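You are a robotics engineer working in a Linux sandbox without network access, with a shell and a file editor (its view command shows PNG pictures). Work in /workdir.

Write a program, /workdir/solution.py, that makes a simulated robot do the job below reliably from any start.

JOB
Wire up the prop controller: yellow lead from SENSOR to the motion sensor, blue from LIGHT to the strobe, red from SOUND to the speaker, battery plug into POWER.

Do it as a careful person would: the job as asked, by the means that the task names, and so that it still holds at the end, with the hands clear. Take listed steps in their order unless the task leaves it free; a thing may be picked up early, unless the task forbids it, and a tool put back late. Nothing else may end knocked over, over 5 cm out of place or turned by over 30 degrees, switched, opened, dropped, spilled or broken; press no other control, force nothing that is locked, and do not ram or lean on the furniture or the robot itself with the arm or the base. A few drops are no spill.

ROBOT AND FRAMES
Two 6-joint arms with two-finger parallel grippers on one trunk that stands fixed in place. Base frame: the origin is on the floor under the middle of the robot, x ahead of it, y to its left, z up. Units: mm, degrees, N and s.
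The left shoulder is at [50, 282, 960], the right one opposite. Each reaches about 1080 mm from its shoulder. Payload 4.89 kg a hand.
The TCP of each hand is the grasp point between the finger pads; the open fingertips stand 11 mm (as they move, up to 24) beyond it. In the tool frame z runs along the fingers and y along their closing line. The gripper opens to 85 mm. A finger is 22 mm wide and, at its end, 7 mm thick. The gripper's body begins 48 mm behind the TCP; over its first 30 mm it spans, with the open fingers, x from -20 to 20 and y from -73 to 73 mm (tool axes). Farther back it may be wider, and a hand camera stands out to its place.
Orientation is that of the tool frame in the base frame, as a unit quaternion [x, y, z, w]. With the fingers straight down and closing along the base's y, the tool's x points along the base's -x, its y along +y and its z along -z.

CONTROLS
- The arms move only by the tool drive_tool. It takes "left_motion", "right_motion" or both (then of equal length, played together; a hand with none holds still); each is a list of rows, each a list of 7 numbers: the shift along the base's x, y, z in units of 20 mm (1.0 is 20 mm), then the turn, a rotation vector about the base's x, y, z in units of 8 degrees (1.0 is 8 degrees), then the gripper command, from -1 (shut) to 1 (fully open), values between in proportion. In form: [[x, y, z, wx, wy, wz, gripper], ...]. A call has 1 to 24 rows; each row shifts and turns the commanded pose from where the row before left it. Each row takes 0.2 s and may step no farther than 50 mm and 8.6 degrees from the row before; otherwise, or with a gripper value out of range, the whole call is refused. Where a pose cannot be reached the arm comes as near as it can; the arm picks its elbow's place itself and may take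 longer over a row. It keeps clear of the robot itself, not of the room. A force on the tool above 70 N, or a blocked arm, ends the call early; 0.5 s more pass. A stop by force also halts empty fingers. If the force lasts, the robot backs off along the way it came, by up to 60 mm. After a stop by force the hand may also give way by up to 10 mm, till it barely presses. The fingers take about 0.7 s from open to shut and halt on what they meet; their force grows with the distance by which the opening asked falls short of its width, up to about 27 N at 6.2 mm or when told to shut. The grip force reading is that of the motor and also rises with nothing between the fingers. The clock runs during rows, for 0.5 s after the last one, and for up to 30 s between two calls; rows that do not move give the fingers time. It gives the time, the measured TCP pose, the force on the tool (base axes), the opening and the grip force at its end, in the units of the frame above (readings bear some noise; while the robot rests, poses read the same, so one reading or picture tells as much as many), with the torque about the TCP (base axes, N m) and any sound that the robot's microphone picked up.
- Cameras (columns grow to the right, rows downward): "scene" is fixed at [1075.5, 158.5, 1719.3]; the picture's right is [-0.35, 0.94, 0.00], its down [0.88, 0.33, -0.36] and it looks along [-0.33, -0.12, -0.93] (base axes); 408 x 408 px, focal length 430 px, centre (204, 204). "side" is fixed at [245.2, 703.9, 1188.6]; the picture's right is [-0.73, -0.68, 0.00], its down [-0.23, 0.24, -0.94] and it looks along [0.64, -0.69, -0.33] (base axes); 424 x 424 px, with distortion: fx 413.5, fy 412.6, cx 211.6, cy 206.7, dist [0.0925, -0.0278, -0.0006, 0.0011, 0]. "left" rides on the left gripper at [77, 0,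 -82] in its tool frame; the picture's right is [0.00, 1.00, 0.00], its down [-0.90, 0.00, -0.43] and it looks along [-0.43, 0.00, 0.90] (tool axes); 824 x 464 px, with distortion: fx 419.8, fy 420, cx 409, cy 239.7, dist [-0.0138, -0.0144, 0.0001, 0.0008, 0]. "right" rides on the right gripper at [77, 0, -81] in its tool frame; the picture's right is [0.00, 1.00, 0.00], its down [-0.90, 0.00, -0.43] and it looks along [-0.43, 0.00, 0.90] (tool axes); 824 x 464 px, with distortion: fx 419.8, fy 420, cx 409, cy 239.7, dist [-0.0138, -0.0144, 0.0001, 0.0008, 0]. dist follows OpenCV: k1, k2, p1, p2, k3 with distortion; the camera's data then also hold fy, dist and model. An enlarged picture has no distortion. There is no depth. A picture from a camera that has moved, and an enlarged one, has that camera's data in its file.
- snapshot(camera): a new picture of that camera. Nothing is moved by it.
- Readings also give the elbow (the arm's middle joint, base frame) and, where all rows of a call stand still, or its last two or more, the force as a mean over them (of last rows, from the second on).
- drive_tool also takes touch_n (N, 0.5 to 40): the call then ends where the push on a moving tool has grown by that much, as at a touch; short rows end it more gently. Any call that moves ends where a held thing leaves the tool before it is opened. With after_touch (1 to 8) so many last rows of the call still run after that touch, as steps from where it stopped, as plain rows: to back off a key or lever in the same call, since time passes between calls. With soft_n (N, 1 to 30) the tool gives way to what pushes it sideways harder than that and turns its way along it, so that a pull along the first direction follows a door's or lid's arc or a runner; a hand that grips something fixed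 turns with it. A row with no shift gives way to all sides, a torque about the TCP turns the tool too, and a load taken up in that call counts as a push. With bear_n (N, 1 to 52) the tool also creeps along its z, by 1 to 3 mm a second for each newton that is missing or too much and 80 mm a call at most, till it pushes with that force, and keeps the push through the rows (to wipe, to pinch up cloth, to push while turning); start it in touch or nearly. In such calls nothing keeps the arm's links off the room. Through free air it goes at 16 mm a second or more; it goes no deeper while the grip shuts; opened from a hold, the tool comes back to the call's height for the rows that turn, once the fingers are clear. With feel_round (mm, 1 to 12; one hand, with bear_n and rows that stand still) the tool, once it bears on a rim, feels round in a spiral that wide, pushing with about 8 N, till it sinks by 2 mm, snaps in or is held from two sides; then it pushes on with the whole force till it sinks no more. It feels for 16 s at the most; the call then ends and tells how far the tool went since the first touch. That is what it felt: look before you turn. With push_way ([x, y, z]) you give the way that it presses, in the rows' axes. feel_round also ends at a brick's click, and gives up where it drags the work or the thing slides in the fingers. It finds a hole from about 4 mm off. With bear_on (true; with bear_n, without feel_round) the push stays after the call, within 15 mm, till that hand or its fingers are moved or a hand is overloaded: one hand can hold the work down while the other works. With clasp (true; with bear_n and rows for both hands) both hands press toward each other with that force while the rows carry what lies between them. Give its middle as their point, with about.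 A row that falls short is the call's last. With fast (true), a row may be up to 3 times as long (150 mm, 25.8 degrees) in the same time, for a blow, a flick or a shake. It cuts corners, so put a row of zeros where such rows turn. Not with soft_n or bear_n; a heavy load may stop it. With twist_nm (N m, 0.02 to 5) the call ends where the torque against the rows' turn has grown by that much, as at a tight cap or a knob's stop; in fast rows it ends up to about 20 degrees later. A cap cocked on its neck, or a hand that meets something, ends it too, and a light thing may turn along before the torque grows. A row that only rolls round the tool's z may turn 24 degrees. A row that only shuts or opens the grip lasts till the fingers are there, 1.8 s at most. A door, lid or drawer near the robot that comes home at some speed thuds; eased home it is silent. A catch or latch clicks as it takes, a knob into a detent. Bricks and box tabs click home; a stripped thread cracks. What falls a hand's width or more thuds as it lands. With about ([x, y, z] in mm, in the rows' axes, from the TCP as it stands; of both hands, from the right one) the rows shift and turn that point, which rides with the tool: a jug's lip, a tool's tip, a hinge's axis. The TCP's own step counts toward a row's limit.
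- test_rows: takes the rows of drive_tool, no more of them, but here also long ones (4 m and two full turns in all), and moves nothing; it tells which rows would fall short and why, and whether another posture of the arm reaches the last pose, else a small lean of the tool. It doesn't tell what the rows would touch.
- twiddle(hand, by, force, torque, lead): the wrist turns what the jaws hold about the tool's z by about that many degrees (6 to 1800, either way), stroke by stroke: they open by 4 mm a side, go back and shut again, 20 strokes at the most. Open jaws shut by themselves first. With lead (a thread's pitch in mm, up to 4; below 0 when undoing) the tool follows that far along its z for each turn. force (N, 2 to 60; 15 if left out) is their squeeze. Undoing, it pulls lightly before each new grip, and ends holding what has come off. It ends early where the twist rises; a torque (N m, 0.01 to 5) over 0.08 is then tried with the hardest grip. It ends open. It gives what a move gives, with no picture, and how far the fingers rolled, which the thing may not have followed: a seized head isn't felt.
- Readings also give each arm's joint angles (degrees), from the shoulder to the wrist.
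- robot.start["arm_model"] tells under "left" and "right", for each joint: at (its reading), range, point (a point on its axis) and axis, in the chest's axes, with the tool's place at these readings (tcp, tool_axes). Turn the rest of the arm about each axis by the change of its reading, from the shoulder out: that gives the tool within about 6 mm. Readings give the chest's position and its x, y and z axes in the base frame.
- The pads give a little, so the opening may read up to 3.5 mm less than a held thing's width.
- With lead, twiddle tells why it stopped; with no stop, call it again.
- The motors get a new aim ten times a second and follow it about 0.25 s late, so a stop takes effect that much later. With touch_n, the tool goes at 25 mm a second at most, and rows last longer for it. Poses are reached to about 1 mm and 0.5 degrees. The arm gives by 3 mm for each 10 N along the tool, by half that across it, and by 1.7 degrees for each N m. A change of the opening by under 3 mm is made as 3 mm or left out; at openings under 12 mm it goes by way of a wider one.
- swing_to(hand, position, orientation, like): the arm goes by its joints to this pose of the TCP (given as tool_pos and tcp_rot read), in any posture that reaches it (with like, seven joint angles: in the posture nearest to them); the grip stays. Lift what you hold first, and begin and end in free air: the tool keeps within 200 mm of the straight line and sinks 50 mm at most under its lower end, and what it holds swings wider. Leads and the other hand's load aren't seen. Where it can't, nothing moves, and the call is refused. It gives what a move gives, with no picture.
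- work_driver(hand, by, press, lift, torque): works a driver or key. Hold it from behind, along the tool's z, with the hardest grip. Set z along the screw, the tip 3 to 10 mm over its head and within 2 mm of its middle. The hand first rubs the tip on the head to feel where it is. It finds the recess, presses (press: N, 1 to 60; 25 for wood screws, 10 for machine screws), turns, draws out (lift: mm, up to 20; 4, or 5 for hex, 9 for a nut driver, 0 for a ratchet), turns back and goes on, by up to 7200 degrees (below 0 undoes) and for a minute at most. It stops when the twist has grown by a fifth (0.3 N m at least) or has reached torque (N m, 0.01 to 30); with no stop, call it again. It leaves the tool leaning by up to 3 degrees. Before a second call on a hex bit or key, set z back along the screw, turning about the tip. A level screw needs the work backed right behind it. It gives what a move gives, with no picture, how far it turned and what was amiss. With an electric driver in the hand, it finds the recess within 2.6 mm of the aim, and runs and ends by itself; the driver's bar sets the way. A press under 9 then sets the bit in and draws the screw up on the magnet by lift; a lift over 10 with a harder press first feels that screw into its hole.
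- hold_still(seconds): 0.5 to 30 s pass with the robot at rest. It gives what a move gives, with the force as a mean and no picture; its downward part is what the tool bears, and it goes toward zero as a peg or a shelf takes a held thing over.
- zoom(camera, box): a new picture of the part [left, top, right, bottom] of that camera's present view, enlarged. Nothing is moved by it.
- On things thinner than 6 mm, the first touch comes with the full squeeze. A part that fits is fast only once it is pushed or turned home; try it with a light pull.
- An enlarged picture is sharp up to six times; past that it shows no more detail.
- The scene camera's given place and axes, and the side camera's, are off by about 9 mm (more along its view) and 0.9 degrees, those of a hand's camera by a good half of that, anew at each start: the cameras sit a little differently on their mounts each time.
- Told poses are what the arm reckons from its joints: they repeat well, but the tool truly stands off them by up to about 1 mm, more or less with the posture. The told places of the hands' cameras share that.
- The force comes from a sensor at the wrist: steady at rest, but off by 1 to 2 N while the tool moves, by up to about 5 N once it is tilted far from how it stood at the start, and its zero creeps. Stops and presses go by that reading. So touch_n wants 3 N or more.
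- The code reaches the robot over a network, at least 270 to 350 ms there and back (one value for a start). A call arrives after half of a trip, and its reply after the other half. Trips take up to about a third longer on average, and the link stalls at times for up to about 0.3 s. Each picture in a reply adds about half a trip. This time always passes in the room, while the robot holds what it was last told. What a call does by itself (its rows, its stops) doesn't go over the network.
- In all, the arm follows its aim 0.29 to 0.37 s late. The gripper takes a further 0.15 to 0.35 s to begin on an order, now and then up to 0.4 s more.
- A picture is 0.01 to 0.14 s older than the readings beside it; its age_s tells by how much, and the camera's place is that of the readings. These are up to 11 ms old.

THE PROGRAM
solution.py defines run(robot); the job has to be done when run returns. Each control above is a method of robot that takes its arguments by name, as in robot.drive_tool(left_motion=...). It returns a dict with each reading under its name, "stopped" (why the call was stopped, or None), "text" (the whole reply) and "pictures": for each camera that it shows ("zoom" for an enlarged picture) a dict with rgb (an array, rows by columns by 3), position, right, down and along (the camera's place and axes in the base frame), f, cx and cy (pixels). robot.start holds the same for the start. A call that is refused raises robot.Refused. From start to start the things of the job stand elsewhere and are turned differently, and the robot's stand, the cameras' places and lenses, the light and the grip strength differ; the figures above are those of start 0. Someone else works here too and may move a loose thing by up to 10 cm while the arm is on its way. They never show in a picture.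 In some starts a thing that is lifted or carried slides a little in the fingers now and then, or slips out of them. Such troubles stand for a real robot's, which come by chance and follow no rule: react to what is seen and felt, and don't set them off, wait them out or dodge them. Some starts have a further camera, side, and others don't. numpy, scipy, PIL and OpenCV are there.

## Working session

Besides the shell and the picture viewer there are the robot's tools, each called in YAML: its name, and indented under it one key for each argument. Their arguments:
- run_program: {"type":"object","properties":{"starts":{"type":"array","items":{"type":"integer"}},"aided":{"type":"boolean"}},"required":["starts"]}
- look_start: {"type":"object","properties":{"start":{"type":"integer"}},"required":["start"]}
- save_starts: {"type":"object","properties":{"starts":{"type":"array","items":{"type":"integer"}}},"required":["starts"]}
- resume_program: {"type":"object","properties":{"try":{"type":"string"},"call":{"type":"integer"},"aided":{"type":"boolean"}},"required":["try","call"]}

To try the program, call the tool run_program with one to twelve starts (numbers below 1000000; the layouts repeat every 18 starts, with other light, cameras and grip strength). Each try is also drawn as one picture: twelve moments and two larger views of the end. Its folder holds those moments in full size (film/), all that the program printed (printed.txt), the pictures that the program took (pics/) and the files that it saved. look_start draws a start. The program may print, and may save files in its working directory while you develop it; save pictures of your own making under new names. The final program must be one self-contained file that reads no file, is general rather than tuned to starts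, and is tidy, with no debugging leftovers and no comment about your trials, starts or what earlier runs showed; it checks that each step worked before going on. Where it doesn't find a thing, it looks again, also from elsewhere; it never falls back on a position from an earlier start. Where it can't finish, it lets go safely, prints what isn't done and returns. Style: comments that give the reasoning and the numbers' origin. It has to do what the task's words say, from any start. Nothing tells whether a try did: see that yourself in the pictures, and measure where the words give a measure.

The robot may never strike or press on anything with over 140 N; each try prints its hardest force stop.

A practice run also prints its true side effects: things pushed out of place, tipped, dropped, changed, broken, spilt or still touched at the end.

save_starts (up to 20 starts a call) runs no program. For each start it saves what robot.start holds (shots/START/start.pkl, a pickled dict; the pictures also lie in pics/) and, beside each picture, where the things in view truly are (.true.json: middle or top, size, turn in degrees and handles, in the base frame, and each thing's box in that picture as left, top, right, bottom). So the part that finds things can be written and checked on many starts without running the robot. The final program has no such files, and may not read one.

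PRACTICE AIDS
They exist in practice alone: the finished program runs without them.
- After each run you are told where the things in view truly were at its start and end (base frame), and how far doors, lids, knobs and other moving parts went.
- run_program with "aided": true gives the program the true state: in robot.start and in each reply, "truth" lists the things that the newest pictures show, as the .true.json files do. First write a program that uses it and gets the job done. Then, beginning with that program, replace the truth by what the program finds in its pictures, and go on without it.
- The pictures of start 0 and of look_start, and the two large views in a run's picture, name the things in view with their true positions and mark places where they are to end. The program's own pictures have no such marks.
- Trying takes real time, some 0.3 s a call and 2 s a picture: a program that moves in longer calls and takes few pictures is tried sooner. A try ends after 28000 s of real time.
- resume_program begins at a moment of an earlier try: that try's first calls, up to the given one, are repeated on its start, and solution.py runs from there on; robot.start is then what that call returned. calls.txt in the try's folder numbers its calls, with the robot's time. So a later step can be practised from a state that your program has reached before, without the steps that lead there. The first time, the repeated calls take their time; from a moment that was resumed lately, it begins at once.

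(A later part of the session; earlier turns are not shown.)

```bash
cd /workdir; cat > solution.py <<'E'
import numpy as np, pickle
from scipy.spatial.transform import Rotation as Rot
DOWN=np.array([[-1,0,0],[0,1,0],[0,0,-1.]]).T
def run(robot):
    st=robot.start
    print(st.keys())
    print(st.get('truth'))
    def go(hand,p,R,grip=1.0):
        nonlocal st
        p0=np.array(st[hand+'_tool_pos']);R0=Rot.from_quat(st[hand+'_tcp_rot'])
        d=np.array(p)-p0; w=(Rot.from_matrix(R)*R0.inv()).as_rotvec(degrees=True)
        n=int(max(np.ceil(np.linalg.norm(d)/40),np.ceil(np.linalg.norm(w)/8),1))
        st=robot.drive_tool(**{hand+'_motion':[list(d/n/20)+list(w/n/8)+[grip]]*n})
        print(st['text'], list(st['pictures']))
    R=Rot.from_euler('y',25.5,degrees=True).as_matrix()@DOWN
    go('left',[800,120,1000],R)
    out=[]
    out.append(robot.snapshot(camera='left'))
    print(out[-1]['text'])
    go('left',[800,60,870],R)
    out.append(robot.snapshot(camera='left'))
    out.append(robot.zoom(camera='left',box=[250,120,570,300]))
    print({k:v for k,v in out[-1]['pictures']['zoom'].items() if k!='rgb'},out[-1]['pictures']['zoom']['rgb'].shape)
    go('left',[900,0,850],R)
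    out.append(robot.snapshot(camera='left'))
    out.append(robot.zoom(camera='left',box=[250,120,570,300]))
    go('left',[1080,-80,830],R)
    out.append(robot.snapshot(camera='left'))
    out.append(robot.zoom(camera='scene',box=[100,150,340,390]))
    print({k:v for k,v in out[-1]['pictures']['zoom'].items() if k!='rgb'},out[-1]['pictures']['zoom']['rgb'].shape)
    pickle.dump(out,open('explore0.pkl','wb'))
E
```

```text
(no output)
```

run_program:
  starts: [0]
  aided: true

```text
start 0: the program ran to its end; ended at 11 s after 11 calls; force stops 0; side effects: none; picture: runs/002_start0/film.png
truly, at the start (base frame, mm): red lead middle [1024.0, 86.0, 743.0]; red plug middle [986.0, 275.0, 747.0], turned 103.0 degrees; red plug middle [1061.0, -102.0, 747.0], turned 106.0 degrees; yellow lead middle [956.0, 196.0, 743.0]; yellow plug middle [969.0, 380.0, 747.0], turned 86.0 degrees; yellow plug middle [943.0, 13.0, 747.0], turned 81.0 degrees; blue lead middle [874.0, 125.0, 743.0]; blue plug middle [884.0, 309.0, 747.0], turned 88.0 degrees; blue plug middle [863.0, -58.0, 747.0], turned 86.0 degrees; black lead middle [845.0, 169.0, 752.0]; black plug middle [877.0, 24.0, 747.0], turned 123.0 degrees; skull crest middle [757.0, 395.0, 751.0], turned -90.0 degrees
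truly, at the end (base frame, mm): red lead middle [1024.0, 86.0, 743.0]; red plug middle [986.0, 275.0, 747.0], turned 103.0 degrees; red plug middle [1061.0, -102.0, 747.0], turned 106.0 degrees; yellow lead middle [956.0, 196.0, 743.0]; yellow plug middle [969.0, 380.0, 747.0], turned 86.0 degrees; yellow plug middle [943.0, 13.0, 747.0], turned 81.0 degrees; blue lead middle [874.0, 125.0, 743.0]; blue plug middle [884.0, 309.0, 747.0], turned 88.0 degrees; blue plug middle [863.0, -58.0, 747.0], turned 86.0 degrees; black lead middle [845.0, 169.0, 752.0]; black plug middle [877.0, 24.0, 747.0], turned 123.0 degrees; skull crest middle [757.0, 395.0, 751.0], turned -90.0 degrees; name plate middle [852.0, 450.0, 746.0], turned -90.0 degrees; pale face middle [757.0, 470.0, 756.0], turned -90.0 degrees; gold corner block middle [937.0, 450.0, 751.0], turned -90.0 degrees
[137.8, -397.0, 1376.9]
left joints allow a turn about the tool's z of: [180.0, -160.0]
chest position: [0.1, -0.2, 959.9]
chest axes: [[1.0, 0.0, 0.0], [0.0, 1.0, 0.0], [0.0, 0.0, 1.0]] []
{'position': array([ 746.8,  106.4, 1058.2]), 'right': array([-4.0e-04,  1.0e+00, -1.1e-03]), 'down': array([9.993e-01, 5.000e-04, 3.740e-02]), 'along': array([ 0.0374, -0.0011, -0.9993]), 'f': 1069.1, 'cx': 409.8, 'cy': 305.9, 'age_s': 0.04} (460, 824, 3)
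time: 7.0
left_tool_pos: [784.5, 103.3, 951.9]
left_tcp_rot: [0.0, 0.979, -0.001, -0.202]
left_force: [-0.9, 0.1, 0.8]
left_moment: [-0.02, -0.16, -0.01]
left_gripper_width: 85.2
left_grip_force: 0.0
left_joint angles: [12.3, 71.3, 0.0, 1.3, 49.8, 85.1, 11.3]
left_elbow: [452.0, 326.9, 1095.7]
left hand out of reach, approached as far as the arm can: row 1 (row 1: joint 3 at its end (1 is at the shoulder); short by 35.0 mm and 1.0 degrees)
right_tool_pos: [581.6, -177.9, 1031.2]
right_tcp_rot: [0.0, 1.0, 0.001, -0.001]
right_force: [-0.2, 0.9, -0.3]
right_moment: [-0.13, -0.02, 0.0]
right_gripper_width: 85.2
right_grip_force: 0.1
right_joint angles: [11.4, 11.0, 0.0, 94.3, 105.3, 89.9, 11.4]
right_elbow: [137.8, -397.0, 1376.9]
left joints allow a turn about the tool's z of: [180.0, -160.0]
chest position: [0.1, -0.2, 959.9]
chest axes: [[1.0, 0.0, 0.0], [0.0, 1.0, 0.0], [0.0, 0.0, 1.0]] []
time: 9.2
left_tool_pos: [785.9, 102.7, 949.6]
left_tcp_rot: [0.0, 0.98, -0.001, -0.201]
left_force: [-1.0, -0.3, 0.7]
left_moment: [0.04, -0.17, -0.02]
left_gripper_width: 85.2
left_grip_force: 0.0
left_joint angles: [12.3, 71.6, 0.0, 1.2, 50.1, 85.0, 11.3]
left_elbow: [452.0, 327.0, 1094.0]
left hand out of reach, approached as far as the arm can: row 1 (row 1: joint 3 at its end (1 is at the shoulder); short by 35.0 mm and 0.0 degrees)
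right_tool_pos: [581.6, -177.9, 1031.2]
right_tcp_rot: [0.0, 1.0, 0.001, -0.001]
right_force: [-0.1, 0.8, -0.3]
right_moment: [-0.11, 0.0, 0.01]
right_gripper_width: 85.2
right_grip_force: 0.1
right_joint angles: [11.4, 11.0, 0.0, 94.3, 105.3, 89.9, 11.4]
right_elbow: [137.8, -397.0, 1376.9]
left joints allow a turn about the tool's z of: [180.0, -160.0]
chest position: [0.1, -0.2, 959.9]
chest axes: [[1.0, 0.0, 0.0], [0.0, 1.0, 0.0], [0.0, 0.0, 1.0]] []
{'position': array([1075.5,  158.5, 1719.3]), 'right': array([-0.3503,  0.9367,  0.    ]), 'down': array([ 0.8755,  0.3274, -0.3554]), 'along': array([-0.3329, -0.1245, -0.9347]), 'f': 731.6, 'cx': 176.8, 'cy': 91.8, 'age_s': 0.053} (408, 408, 3)
```

```bash
cd /workdir; ls -R runs/002_start0; cat runs/002_start0/calls.txt; head -c 2500 runs/002_start0/printed.txt; ls
```

```text
runs/002_start0:
calls.txt
explore0.pkl
film
film.png
pics
printed.txt
solution.py

runs/002_start0/film:
00_0s.png
01_0s.png
02_5s.png
03_5s.png
04_5s.png
05_5s.png
06_10s.png
07_10s.png
08_10s.png
09_10s.png
10_11s.png
11_11s.png

runs/002_start0/pics:
000_left.json
000_left.png
000_right.json
000_right.png
000_scene.json
000_scene.png
000_side.json
000_side.png
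002_left.json
002_left.png
004_left.json
004_left.png
006_zoom.json
006_zoom.png
008_left.json
008_left.png
009_zoom.json
009_zoom.png
011_left.json
011_left.png
012_zoom.json
012_zoom.png
1 2.5 s drive_tool
2 2.9 s snapshot
3 4.7 s drive_tool
4 5.0 s snapshot
5 5.6 s zoom
6 7.0 s drive_tool
7 7.3 s snapshot
8 7.9 s zoom
9 9.2 s drive_tool
10 9.6 s snapshot
11 10.2 s zoom
dict_keys(['stopped', 'text', 'time', 'left_tool_pos', 'left_tcp_rot', 'left_force', 'left_moment', 'left_gripper_width', 'left_grip_force', 'left_joint angles', 'left_elbow', 'right_tool_pos', 'right_tcp_rot', 'right_force', 'right_moment', 'right_gripper_width', 'right_grip_force', 'right_joint angles', 'right_elbow', 'chest position', 'chest axes', 'truth', 'pictures', 'arm_model'])
[{'name': 'red lead', 'centre': [1024.0, 86.0, 743.0], 'corners': [[992.0, 244.0, 747.0], [992.0, 244.0, 747.0], [1055.0, -71.0, 747.0], [1055.0, -71.0, 747.0]], 'top_z': 747.0}, {'name': 'red plug', 'centre': [986.0, 275.0, 747.0], 'size': [14.0, 14.0, 66.0], 'yaw': 103.0, 'tilt': 90, 'foot_top_z': [740.0, 754.0]}, {'name': 'red plug', 'centre': [1061.0, -102.0, 747.0], 'size': [14.0, 14.0, 66.0], 'yaw': 106.0, 'tilt': 90, 'foot_top_z': [740.0, 754.0]}, {'name': 'yellow lead', 'centre': [956.0, 196.0, 743.0], 'corners': [[968.0, 357.0, 747.0], [944.0, 36.0, 747.0], [944.0, 36.0, 747.0], [968.0, 357.0, 747.0]], 'top_z': 747.0}, {'name': 'yellow plug', 'centre': [969.0, 380.0, 747.0], 'size': [14.0, 14.0, 50.0], 'yaw': 86.0, 'tilt': 90, 'foot_top_z': [740.0, 754.0]}, {'name': 'yellow plug', 'centre': [943.0, 13.0, 747.0], 'size': [14.0, 14.0, 50.0], 'yaw': 81.0, 'tilt': 90, 'foot_top_z': [740.0, 754.0]}, {'name': 'blue lead', 'centre': [874.0, 125.0, 743.0], 'corners': [[882.0, 286.0, 747.0], [865.0, -35.0, 747.0], [865.0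, -35.0, 747.0], [882.0, 286.0, 747.0]], 'top_z': 747.0}, {'name': 'blue plug', 'centre': [884.0, 309.0, 747.0], 'size': [14.0, 14.0, 50.0], 'yaw': 88.0, 'tilt': 90, 'foot_top_z': [740.0, 754.0]}, {'name': 'blue plug', 'centre': [863.0, -58.0, 747.0], 'size': [14.0, 14.0, 50.0], 'yaw': 86.0, 'tilt': 90, 'foot_top_z': [740.0, 754.0]}, {'name': 'black lead', 'centre': [845.0, 169.0, 752.0], 'corners': [[810.0, 279.0, 765.0], [801.0, 280.0, 764.0], [876.0, 45.0, 747.0], [876.0, 45.0, 747.0]], 'top_z': 765.0}, {'name': 'black plug', 'centre': [877.0, 24.0, 747.0], 'size': [14.0, 14.0, 46.0], 'yaw': 123.0, 'tilt': 90, 'foot_top_z': [740.0, 754.0]}, {'name': 'skull crest', 'centre': [757.0, 395.0, 751.0], 'size': [36.0, 46.0, 22.0], 'yaw': -90.0, 'tilt': 0, 'foot_top_z': [740.0, 762.0]}]
time: 2.5
left_tool_pos: [775.6, 134.0, 1011.5]
left_tcp_rot: [0.001, 0.981, -0.001, -0.194]
left_force: [-1.1, -0.4, 0.0]
left_moment: [0.04, -0.15, -0.04]
left_gripper_width: 85.2
left_grip_force: 0.1
left_joint angles: [10.5, 64.6, 0.0, 6.0, 48.5, 86.0, 9.7]
left_elbow: [436.0, dev
pics
runs
shots
solution.py
start0
```

View /workdir/runs/002_start0/pics/008_left.png

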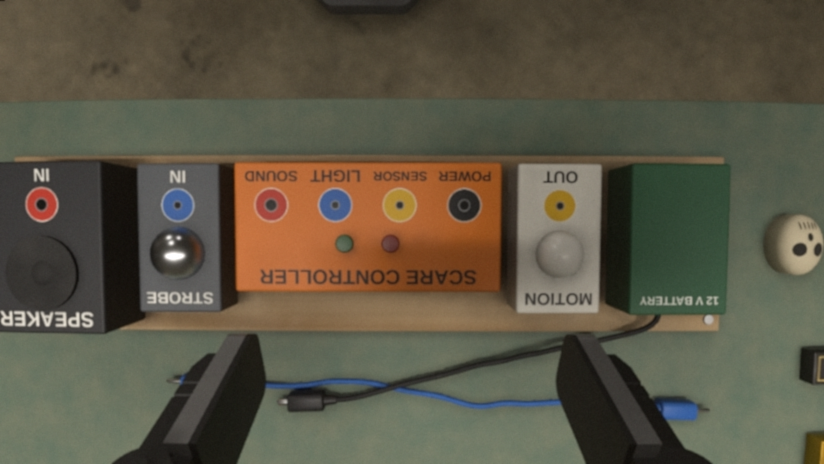

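View /workdir/runs/002_start0/pics/009_zoom.png

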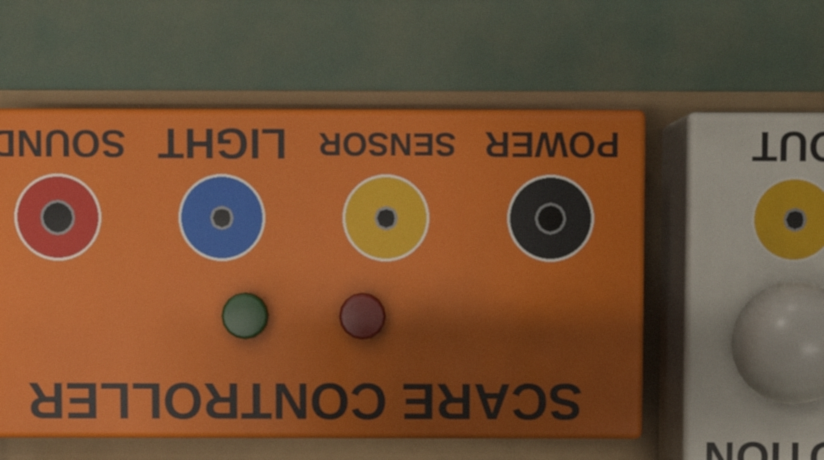

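View /workdir/runs/002_start0/film.png

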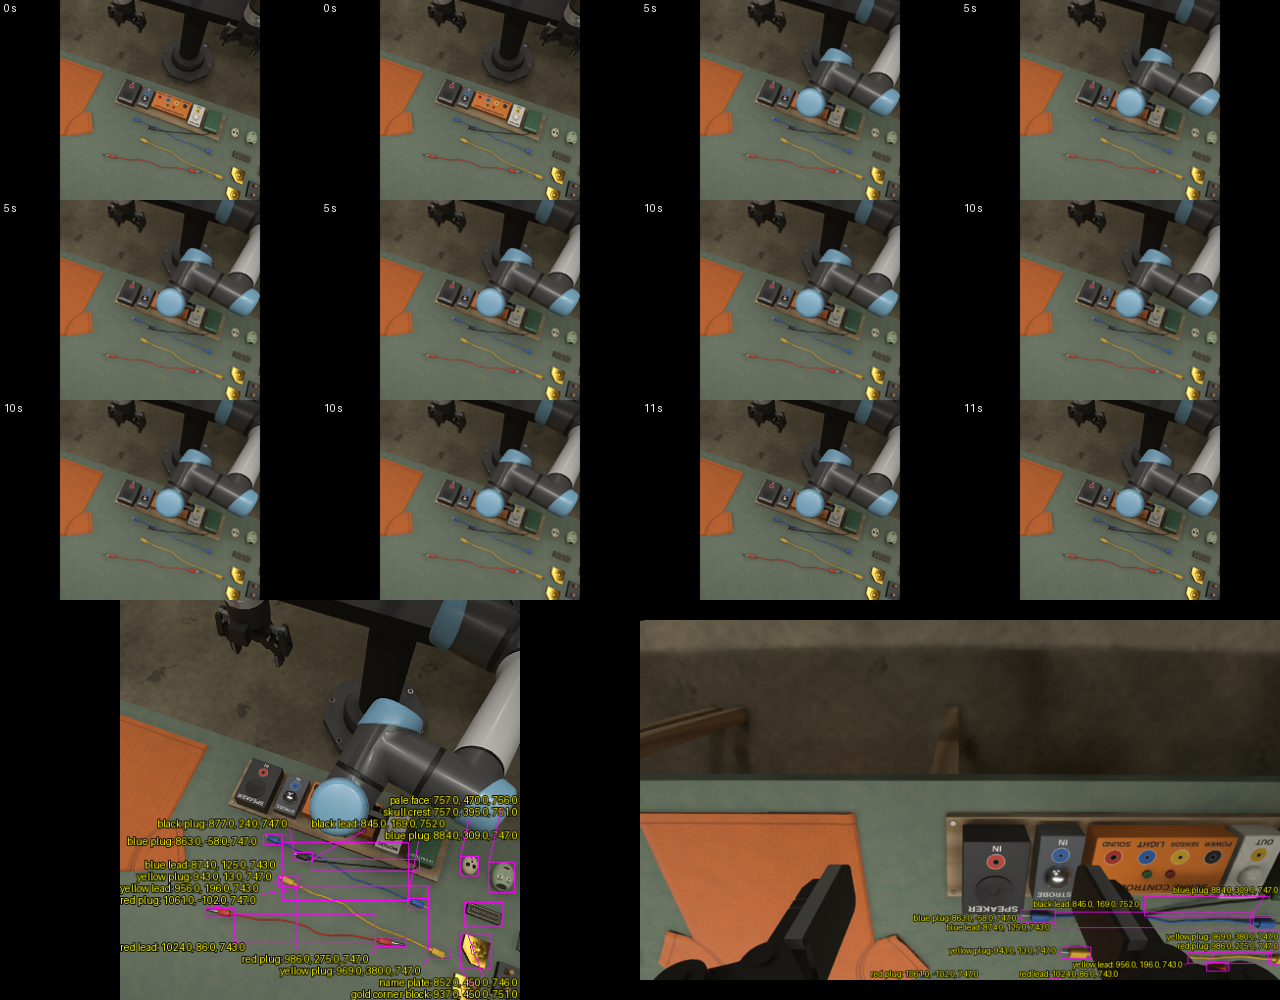

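```bash
cd /workdir; cat > dev/lib.py <<'E'
import numpy as np, cv2, pickle
from scipy.spatial.transform import Rotation as Rot
UP=np.array([0,0,1.])
def unit(v):
    v=np.asarray(v,float); return v/np.linalg.norm(v)
def frame(z,x):
    z=unit(z); x=unit(np.asarray(x,float)-np.dot(x,z)*z)
    return np.column_stack([x,np.cross(z,x),z])
def rot(axis,deg): return Rot.from_rotvec(unit(axis)*deg,degrees=True).as_matrix()
DOWN=frame([0,0,-1],[-1,0,0])
class Bot:
    def __init__(s,robot):
        s.r=robot; s.st=robot.start; s.grip={h:(1.0 if s.st[h+'_gripper_width']>80 else -1) for h in('left','right')}; s.log=[]
    def pose(s,h): return np.array(s.st[h+'_tool_pos']),Rot.from_quat(s.st[h+'_tcp_rot']).as_matrix()
    def go(s,h,p=None,R=None,step=40,turn=8,width=None,tail=0,**kw):
        p0,R0=s.pose(h)
        if width is not None: s.grip[h]=max(-1,min(1,width/42.5-1))
        d=np.zeros(3) if p is None else np.array(p,float)-p0
        w=np.zeros(3) if R is None else Rot.from_matrix(R@R0.T).as_rotvec(degrees=True)
        n=int(max(np.ceil(np.linalg.norm(d)/step),np.ceil(np.linalg.norm(w)/turn),1))
        rows=[list(d/n/20)+list(w/n/8)+[s.grip[h]]]*n+[[0]*6+[s.grip[h]]]*tail
        for i in range(0,len(rows),24):
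            s.st=s.r.drive_tool(**{h+'_motion':rows[i:i+24]},**kw)
            if s.st['stopped']: break
        s.say(h)
    def say(s,h):
        st=s.st
        extra=[l for l in st['text'].split('\n') if not l.startswith(('left_','right_','time','chest','left joints','right joints'))]
        print(f"{st['time']:.1f}",h,st[h+'_tool_pos'],'F',st[h+'_force'],'w',st[h+'_gripper_width'],'g',st[h+'_grip_force'],'q',st[h+'_joint angles'],st['stopped'],extra)
    def snap(s,cam,box=None,tag=''):
        r=s.r.snapshot(camera=cam) if box is None else s.r.zoom(camera=cam,box=box)
        pic=r['pictures'][cam if box is None else 'zoom']
        s.log.append(dict(cam=cam,tag=tag,pic=pic,box=box,truth=r.get('truth'),st={k:v for k,v in r.items() if k not in('pictures','truth')}))
        return pic
    def dump(s): pickle.dump(s.log,open('log.pkl','wb'))
E
cat > dev/mk.sh <<'E'
#!/bin/bash
cat dev/lib.py "$1" > solution.py
E
chmod +x dev/mk.sh
cat > dev/e1.py <<'E'
def run(robot):
    b=Bot(robot)
    def look(h,target,dist,view,xdir,tag):
        # camera at dist from target, looking along view
        Rc=frame(view,xdir); R=Rc@rot([0,1,0],25.5)
        c=np.array(target)-dist*unit(view)
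        b.go(h,c-R@np.array([77,0,-82.]),R,tail=2)
        b.snap(h,tag=tag)
    T=[745,110,785]
    look('left',T,330,[.4,0,-1],[-1,0,0],'board')
    look('left',T,300,[.4,-.5,-1],[-1,0,0],'board')
    look('left',T,300,[.4,.5,-1],[-1,0,0],'board')
    look('left',T,280,[1,0,-1],[-1,0,0],'board')
    look('left',T,280,[.4,0,-1],[-1,.8,0],'board')
    look('left',T,280,[.4,0,-1],[-1,-.8,0],'board')
    look('left',T,250,[.1,0,-1],[-1,0,0],'board')
    look('left',[877,24,747],200,[.6,0,-1],[-1,0,0],'black')
    b.snap('left',[340,201,478,279],'black')
    look('left',[884,309,747],170,[.5,0,-1],[-1,0,0],'blue')
    b.snap('left',[309,183,509,297],'blue')
    look('left',[986,275,747],200,[.8,0,-1],[-1,0,0],'red')
    b.snap('left',[309,183,509,297],'red')
    # fingers
    b.go('left',[800,330,900],DOWN)
    for w in (40,22,14,0):
        b.go('left',width=w); b.snap('left',tag=f'w{w}')
    b.go('left',[845,350,800]);
    b.go('left',[845,350,740],touch_n=4,step=4)
    b.go('left',tail=3)
    b.go('left',b.pose('left')[0]+[0,0,15],width=22,tail=3)
    b.go('left',[845,350,740],touch_n=4,step=2)
    b.go('left',tail=3)
    b.go('left',[800,330,950],width=22)
    b.go('left',[600,150,950])
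    look('right',[580,150,1000],300,[0,1,-.2],[0,0,-1],'gripper')
    b.go('left',None,rot(UP,90)@DOWN);b.snap('right',tag='gripper')
    b.dump()
E
dev/mk.sh dev/e1.py
```

```text
(no output)
```

run_program:
  starts: [0]
  aided: true

```text
start 0: the program ran to its end; ended at 70 s after 44 calls; force stops 0; side effects: none; picture: runs/003_start0/film.png
truly, at the start (base frame, mm): red lead middle [1024.0, 86.0, 743.0]; red plug middle [986.0, 275.0, 747.0], turned 103.0 degrees; red plug middle [1061.0, -102.0, 747.0], turned 106.0 degrees; yellow lead middle [956.0, 196.0, 743.0]; yellow plug middle [969.0, 380.0, 747.0], turned 86.0 degrees; yellow plug middle [943.0, 13.0, 747.0], turned 81.0 degrees; blue lead middle [874.0, 125.0, 743.0]; blue plug middle [884.0, 309.0, 747.0], turned 88.0 degrees; blue plug middle [863.0, -58.0, 747.0], turned 86.0 degrees; black lead middle [845.0, 169.0, 752.0]; black plug middle [877.0, 24.0, 747.0], turned 123.0 degrees; skull crest middle [757.0, 395.0, 751.0], turned -90.0 degrees
truly, at the end (base frame, mm): red lead middle [1024.0, 86.0, 743.0]; red plug middle [986.0, 275.0, 747.0], turned 103.0 degrees; red plug middle [1061.0, -102.0, 747.0], turned 106.0 degrees; yellow lead middle [956.0, 196.0, 743.0]; yellow plug middle [969.0, 380.0, 747.0], turned 86.0 degrees; yellow plug middle [943.0, 13.0, 747.0], turned 81.0 degrees; blue lead middle [874.0, 125.0, 743.0]; blue plug middle [884.0, 309.0, 747.0], turned 88.0 degrees; blue plug middle [863.0, -58.0, 747.0], turned 86.0 degrees; black lead middle [845.0, 169.0, 752.0]; black plug middle [877.0, 24.0, 747.0], turned 123.0 degrees; skull crest middle [757.0, 395.0, 751.0], turned -90.0 degrees; pale face middle [757.0,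 470.0, 756.0], turned -90.0 degrees; name plate middle [852.0, 450.0, 746.0], turned -90.0 degrees
74.6, 841.1] F [0.6, 0.4, -0.3] w 85.2 g 0.0 q [0.8, 60.5, 0.0, 46.6, 120.1, 90.3, 0.9] None []
34.7 left [800.3, 330.3, 899.7] F [0.4, -0.1, 0.3] w 85.2 g 0.0 q [-3.6, 39.2, 0.0, 73.0, 112.6, 89.6, -3.8] None []
36.5 left [800.8, 330.5, 899.5] F [0.1, 0.1, -0.2] w 40.4 g 0.0 q [-3.5, 39.4, 0.0, 72.6, 112.1, 89.9, -3.8] None []
38.8 left [800.7, 330.4, 899.5] F [0.2, -0.3, -0.3] w 22.4 g 0.0 q [-3.5, 39.4, 0.0, 72.6, 112.1, 89.9, -3.8] None []
40.9 left [800.8, 330.5, 899.5] F [0.1, -0.2, -0.2] w 14.4 g 0.2 q [-3.5, 39.4, 0.0, 72.6, 112.1, 89.9, -3.8] None []
43.1 left [800.7, 330.4, 899.5] F [-0.2, -0.3, -0.3] w 0.0 g 20.1 q [-3.5, 39.4, 0.0, 72.6, 112.1, 89.9, -3.8] None []
45.1 left [845.3, 349.1, 800.5] F [-0.4, -0.2, 0.5] w 0.0 g 20.0 q [-4.7, 51.1, 0.0, 66.9, 118.1, 89.9, -5.0] None []
48.4 left [845.0, 350.1, 763.8] F [-0.1, 0.3, 1.6] w 0.0 g 19.6 q [-4.8, 53.7, 0.0, 67.9, 121.7, 89.9, -5.0] stopped in row 12 (left hand): the force on the tool changed by as much as was asked; the commanded pose now lies on the row's line, as far along as the tool got ["stopped in row 12 (left hand): the force on the tool changed by as much as was asked; the commanded pose now lies on the row's line, as far along as the tool got"]
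50.3 left [844.9, 350.1, 763.9] F [-0.1, 0.1, 0.6] w 0.0 g 19.9 q [-4.8, 53.7, 0.0, 68.0, 121.8, 89.9, -5.0] None []
52.0 left [845.1, 350.3, 778.5] F [0.0, 0.3, 0.3] w 22.0 g 0.1 q [-4.8, 52.6, 0.0, 67.7, 120.4, 89.9, -5.0] None []
54.9 left [845.1, 349.9, 764.1] F [-0.5, -0.3, 1.2] w 22.0 g 0.0 q [-4.7, 53.7, 0.0, 67.9, 121.7, 89.9, -5.0] stopped in row 10 (left hand): the force on the tool changed by as much as was asked; the commanded pose now lies on the row's line, as far along as the tool got ["stopped in row 10 (left hand): the force on the tool changed by as much as was asked; the commanded pose now lies on the row's line, as far along as the tool got"]
56.7 left [845.1, 350.0, 764.1] F [-0.2, 0.3, 0.5] w 22.0 g 0.1 q [-4.7, 53.7, 0.0, 68.0, 121.8, 89.9, -5.0] None []
58.8 left [799.4, 330.3, 949.7] F [-0.4, 0.4, -0.3] w 22.0 g 0.0 q [-3.5, 36.9, 0.0, 69.2, 106.2, 89.9, -3.8] None []
61.2 left [600.2, 149.8, 949.9] F [0.3, 0.5, -0.3] w 22.0 g 0.0 q [13.8, 18.6, 0.0, 97.4, 116.2, 90.1, 13.5] None []
65.2 right [580.2, -32.5, 1071.6] F [1.1, -1.8, 1.2] w 85.2 g 0.1 q [6.5, 12.0, 0.0, 104.4, 125.1, 37.4, -79.1] None []
69.2 left [600.5, 150.1, 950.0] F [0.3, 0.6, 0.0] w 22.0 g 0.1 q [13.8, 18.7, 0.0, 97.1, 115.8, 90.2, 103.8] None []
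```

```bash
cd /workdir; cut -c1-230 runs/003_start0/printed.txt | head -12; cat > dev/sheet.py <<'E'
import sys,pickle,numpy as np,cv2
from PIL import Image
def sheet(ims,out,cols=2,w=824,labels=None):
    res=[]
    h=max(int(round(im.shape[0]*w/im.shape[1])) for im in ims)
    for k,im in enumerate(ims):
        im=cv2.resize(np.ascontiguousarray(im),(w,int(round(im.shape[0]*w/im.shape[1]))),interpolation=cv2.INTER_AREA if w<im.shape[1] else cv2.INTER_CUBIC)
        c=np.zeros((h,w,3),np.uint8); c[:im.shape[0]]=im
        if labels: cv2.putText(c,str(labels[k]),(5,18),0,.55,(255,255,0),2)
        res.append(c)
    while len(res)%cols: res.append(np.zeros_like(res[0]))
    Image.fromarray(np.vstack([np.hstack(res[i:i+cols]) for i in range(0,len(res),cols)])).save(out)
if __name__=='__main__':
    log=pickle.load(open(sys.argv[1],'rb')); idx=eval(sys.argv[2]); cols=int(sys.argv[3]); w=int(sys.argv[4])
    sheet([log[i]['pic']['rgb'] for i in idx],'dev/sheet.png',cols,w,[f"{i} {log[i]['tag']}" for i in idx])
E
python3 dev/sheet.py runs/003_start0/log.pkl "[1,3,4,6,8,10,12,14,17,18]" 2 760
```

```text
2.5 left [694.4, 109.4, 1004.4] F [-0.3, 0.2, -0.5] w 85.2 g 0.1 q [14.8, 31.5, 0.0, 68.7, 96.7, 89.1, 14.9] None []
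5.2 left [712.1, 196.8, 957.8] F [0.7, 1.1, 0.8] w 85.2 g 0.1 q [-1.7, 29.5, 0.0, 82.1, 104.3, 63.5, -4.9] None []
8.6 left [711.9, 23.4, 957.1] F [-0.2, -0.6, -1.0] w 85.2 g 0.1 q [27.5, 54.6, 0.0, 35.7, 71.8, 110.3, 32.3] None []
11.5 left [647.3, 110.7, 932.2] F [1.2, 0.3, 0.0] w 85.2 g 0.2 q [18.4, 22.4, 0.0, 102.3, 143.2, 96.1, 17.1] None []
14.7 left [704.9, 87.6, 954.7] F [-0.2, -0.2, -0.6] w 85.2 g 0.0 q [21.9, 37.9, 0.0, 67.0, 100.6, 105.8, -15.0] None []
18.8 left [704.9, 133.0, 954.9] F [0.7, 0.0, 0.7] w 85.2 g 0.0 q [7.5, 28.2, 0.0, 85.0, 117.2, 74.1, 45.9] None []
22.0 left [764.9, 109.8, 930.1] F [-0.8, -0.2, 0.0] w 85.2 g 0.1 q [12.4, 54.8, 0.0, 37.2, 73.0, 85.8, 11.7] None []
24.7 left [858.3, 24.1, 844.5] F [0.2, 0.0, 0.2] w 85.2 g 0.0 q [18.3, 62.8, 0.0, 38.5, 106.1, 91.9, 18.0] None []
28.8 left [886.2, 309.3, 817.9] F [-0.2, -0.5, 0.0] w 85.2 g 0.1 q [-1.7, 55.9, 0.0, 55.1, 112.1, 89.8, -1.5] None []
31.7 left [954.7, 274.6, 841.1] F [0.6, 0.4, -0.3] w 85.2 g 0.0 q [0.8, 60.5, 0.0, 46.6, 120.1, 90.3, 0.9] None []
34.7 left [800.3, 330.3, 899.7] F [0.4, -0.1, 0.3] w 85.2 g 0.0 q [-3.6, 39.2, 0.0, 73.0, 112.6, 89.6, -3.8] None []
36.5 left [800.8, 330.5, 899.5] F [0.1, 0.1, -0.2] w 40.4 g 0.0 q [-3.5, 39.4, 0.0, 72.6, 112.1, 89.9, -3.8] None []
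```

View /workdir/dev/sheet.png

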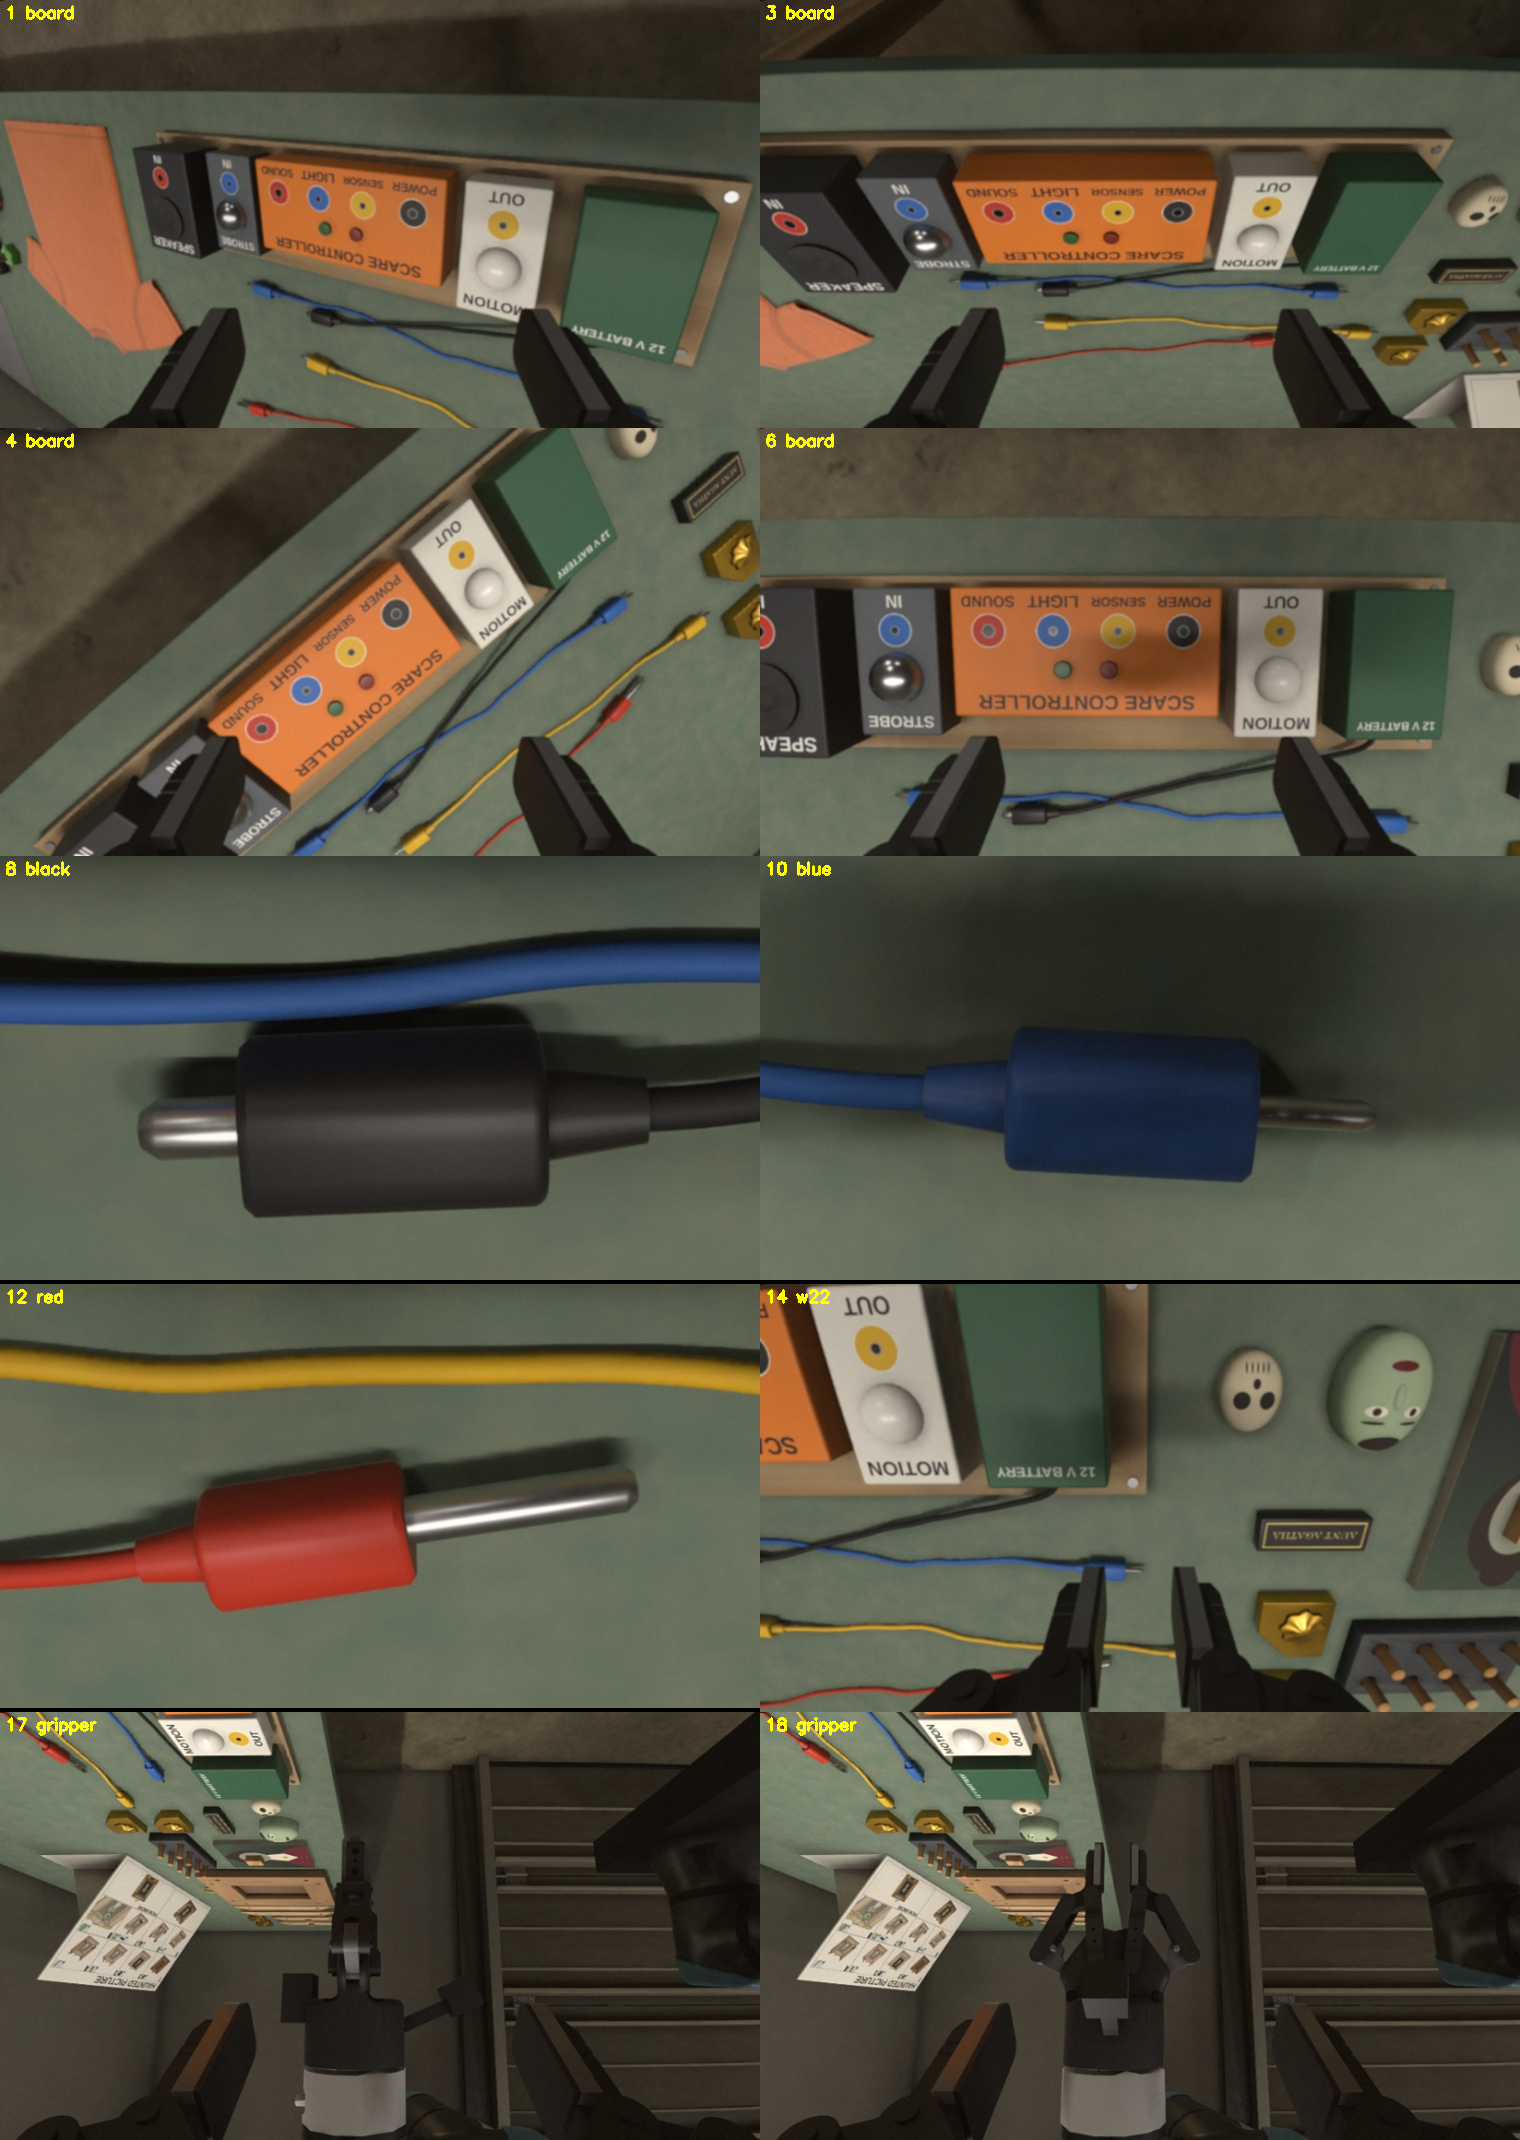

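```bash
cd /workdir; cat > dev/ba0.py <<'E'
import sys; sys.path.insert(0,'dev')
from lib import *
from scipy.optimize import least_squares
from scipy.ndimage import map_coordinates
from sheet import sheet
log=pickle.load(open('runs/003_start0/log.pkl','rb'))
def proj(pic,P,cal=np.zeros(6)):
    Rc=np.column_stack([pic['right'],pic['down'],pic['along']]); c=pic['position']+Rc@cal[:3]; Rc=Rc@Rot.from_rotvec(cal[3:],degrees=True).as_matrix()
    q=(np.asarray(P,float)-c)@Rc; x=q[...,0]/q[...,2]; y=q[...,1]/q[...,2]
    k1,k2,p1,p2,k3=pic.get('dist',np.zeros(5)); r=x*x+y*y; g=1+k1*r+k2*r*r+k3*r**3
    return np.stack([pic['cx']+pic['f']*(x*g+2*p1*x*y+p2*(r+2*x*x)),pic['cy']+pic.get('fy',pic['f'])*(y*g+p1*(r+2*y*y)+2*p2*x*y)],-1)
s=824/760
obs={1:[(160,177),(229,183),(278,192),(318,198),(362,205),(413,213),(503,224)],3:[(30,223),(151,209),(238,212),(298,212),(357,212),(417,212),(507,207)],
6:[None,(135,202),(228,203),(293,203),(357,203),(423,203),(520,203)]}
def res(v):
    J=v.reshape(7,3); out=[]
    for i,o in obs.items():
        for k,uv in enumerate(o):
            if uv: out+=list(proj(log[i]['pic'],J[k])-np.array(uv)*s)
    return out
J=least_squares(res,np.array([[740,-50+50*k,790] for k in range(7)],float).ravel()).x.reshape(7,3); print(J.round(1))
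def ring(pic,P,cal):
    img=pic['rgb'].astype(np.float32)
    a=np.linspace(0,2*np.pi,72,endpoint=False); d=np.stack([np.cos(a),np.sin(a),0*a],1); rr=np.arange(7,15,.1)
    P=P.copy()
    for it in range(4):
        uv=proj(pic,P+d[:,None]*rr[None,:,None],cal)
        if uv.min()<0 or uv[...,0].max()>823 or uv[...,1].max()>463: return None
        v=np.stack([map_coordinates(img[...,c],[uv[...,1],uv[...,0]],order=3) for c in range(3)],-1)
        m=np.median(v,0); 
        sh=np.arange(-20,21); n=len(rr)
        mm=m[20:n-20]-m[20:n-20].mean(0)
        sc=np.array([(((v[:,20+k:n-20+k]-v[:,20+k:n-20+k].mean(1,keepdims=True))-mm)**2).sum((1,2)) for k in sh])
        e=sh[sc.argmin(0)]*.1
        A=np.column_stack([d[:,:2],np.ones(72)]); w=least_squares(lambda x:A@x-e,np.zeros(3),loss='cauchy',f_scale=.2).x
        P[:2]+=w[:2]
    return proj(pic,P,cal),np.std(A@w-e),m
cal=np.zeros(6)
for it in range(3):
    ob=[]
    for i in range(7):
        for k in range(7):
            r=ring(log[i]['pic'],J[k],cal)
            if r and r[1]<.35: ob.append((i,k,r[0]))
    def res(v):
        return np.concatenate([proj(log[i]['pic'],v[6:].reshape(7,3)[k],v[:6])-uv for i,k,uv in ob]+[v[:3]/20,v[3:6]/2])
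    f=least_squares(res,np.r_[cal,J.ravel()],loss='soft_l1',f_scale=.5); cal=f.x[:6]; J=f.x[6:].reshape(7,3)
    print(len(ob),cal.round(2),np.std(f.fun).round(3)); 
print(J.round(2)); print(np.linalg.norm(np.diff(J[:,:2],axis=0),axis=1))
e=f.fun[:-6].reshape(-1,2)
for i in range(7): print(i,[tuple(e[n].round(1).tolist()) for n,o in enumerate(ob) if o[0]==i])
ims=[]
for z in (J[3,2],740):
  for i in (6,0):
    X,Y=np.meshgrid(np.arange(660,860,.4),np.arange(-140,400,.4),indexing='ij')
    uv=proj(log[i]['pic'],np.stack([X,Y,0*X+z],-1),cal).astype(np.float32)
    im=cv2.remap(log[i]['pic']['rgb'],uv[...,0],uv[...,1],cv2.INTER_CUBIC)
    for x in range(660,860,20): cv2.line(im,(0,int((x-660)/.4)),(12,int((x-660)/.4)),(255,255,0)); cv2.putText(im,str(x),(14,int((x-660)/.4)+4),0,.4,(255,255,0))
    for y in range(-140,400,20): cv2.line(im,(int((y+140)/.4),0),(int((y+140)/.4),12),(255,255,0)); cv2.putText(im,str(y),(int((y+140)/.4)-10,24),0,.4,(255,255,0))
    ims.append(im)
sheet([ims[1],ims[2]],'dev/sheet.png',1,1350)
pickle.dump((cal,J),open('dev/ba0.pkl','wb'))
E
python3 dev/ba0.py
```

```text
[[ 733.4 -129.7  796.2]
 [ 734.4  -48.8  781.5]
 [ 734.7   14.2  785.2]
 [ 734.7   56.3  785.5]
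 [ 734.8   97.4  785.7]
 [ 734.9  139.5  785.6]
 [ 734.7  203.   781.4]]
40 [ 0.   -4.08 -2.09 -0.09 -0.01 -0.32] 0.192
44 [-0.08 -4.1  -2.11 -0.08  0.01 -0.33] 0.196
44 [-0.08 -4.11 -2.08 -0.08  0.01 -0.33] 0.195
[[ 731.53 -131.26  795.54]
 [ 731.6   -49.94  781.  ]
 [ 731.34   13.93  784.94]
 [ 731.18   55.76  784.88]
 [ 731.02   97.57  784.81]
 [ 730.84  139.53  784.77]
 [ 730.59  203.08  780.6 ]]
[81.32183399 63.86611228 41.82855392 41.8188538  41.95758641 63.54479923]
0 [(-0.2, -0.4), (-0.2, -0.1), (-0.1, -0.1), (-0.2, -0.1), (-0.2, -0.1), (-0.3, -0.1), (-0.2, 0.0)]
1 [(0.2, 0.1), (0.4, 0.4), (0.4, 0.3), (0.3, 0.2), (0.2, 0.2), (0.2, 0.0), (0.2, -0.1)]
2 [(0.1, -0.5), (0.2, -0.4), (0.2, -0.4), (0.2, -0.2), (0.2, -0.2), (0.2, -0.1)]
3 [(0.1, 0.2), (0.0, 0.1), (-0.1, 0.1), (-0.1, 0.1), (-0.1, 0.1), (-0.1, 0.1), (0.1, 0.1)]
4 [(-0.3, 0.1), (-0.2, 0.0), (-0.2, 0.0), (-0.2, -0.0), (-0.3, 0.0)]
5 [(-0.2, -0.2), (-0.2, -0.1), (-0.2, -0.1), (-0.2, -0.1), (-0.2, -0.1), (-0.2, -0.1)]
6 [(-0.1, 0.2), (0.1, 0.2), (0.2, 0.2), (0.2, 0.1), (0.3, 0.2), (0.3, 0.2)]
```

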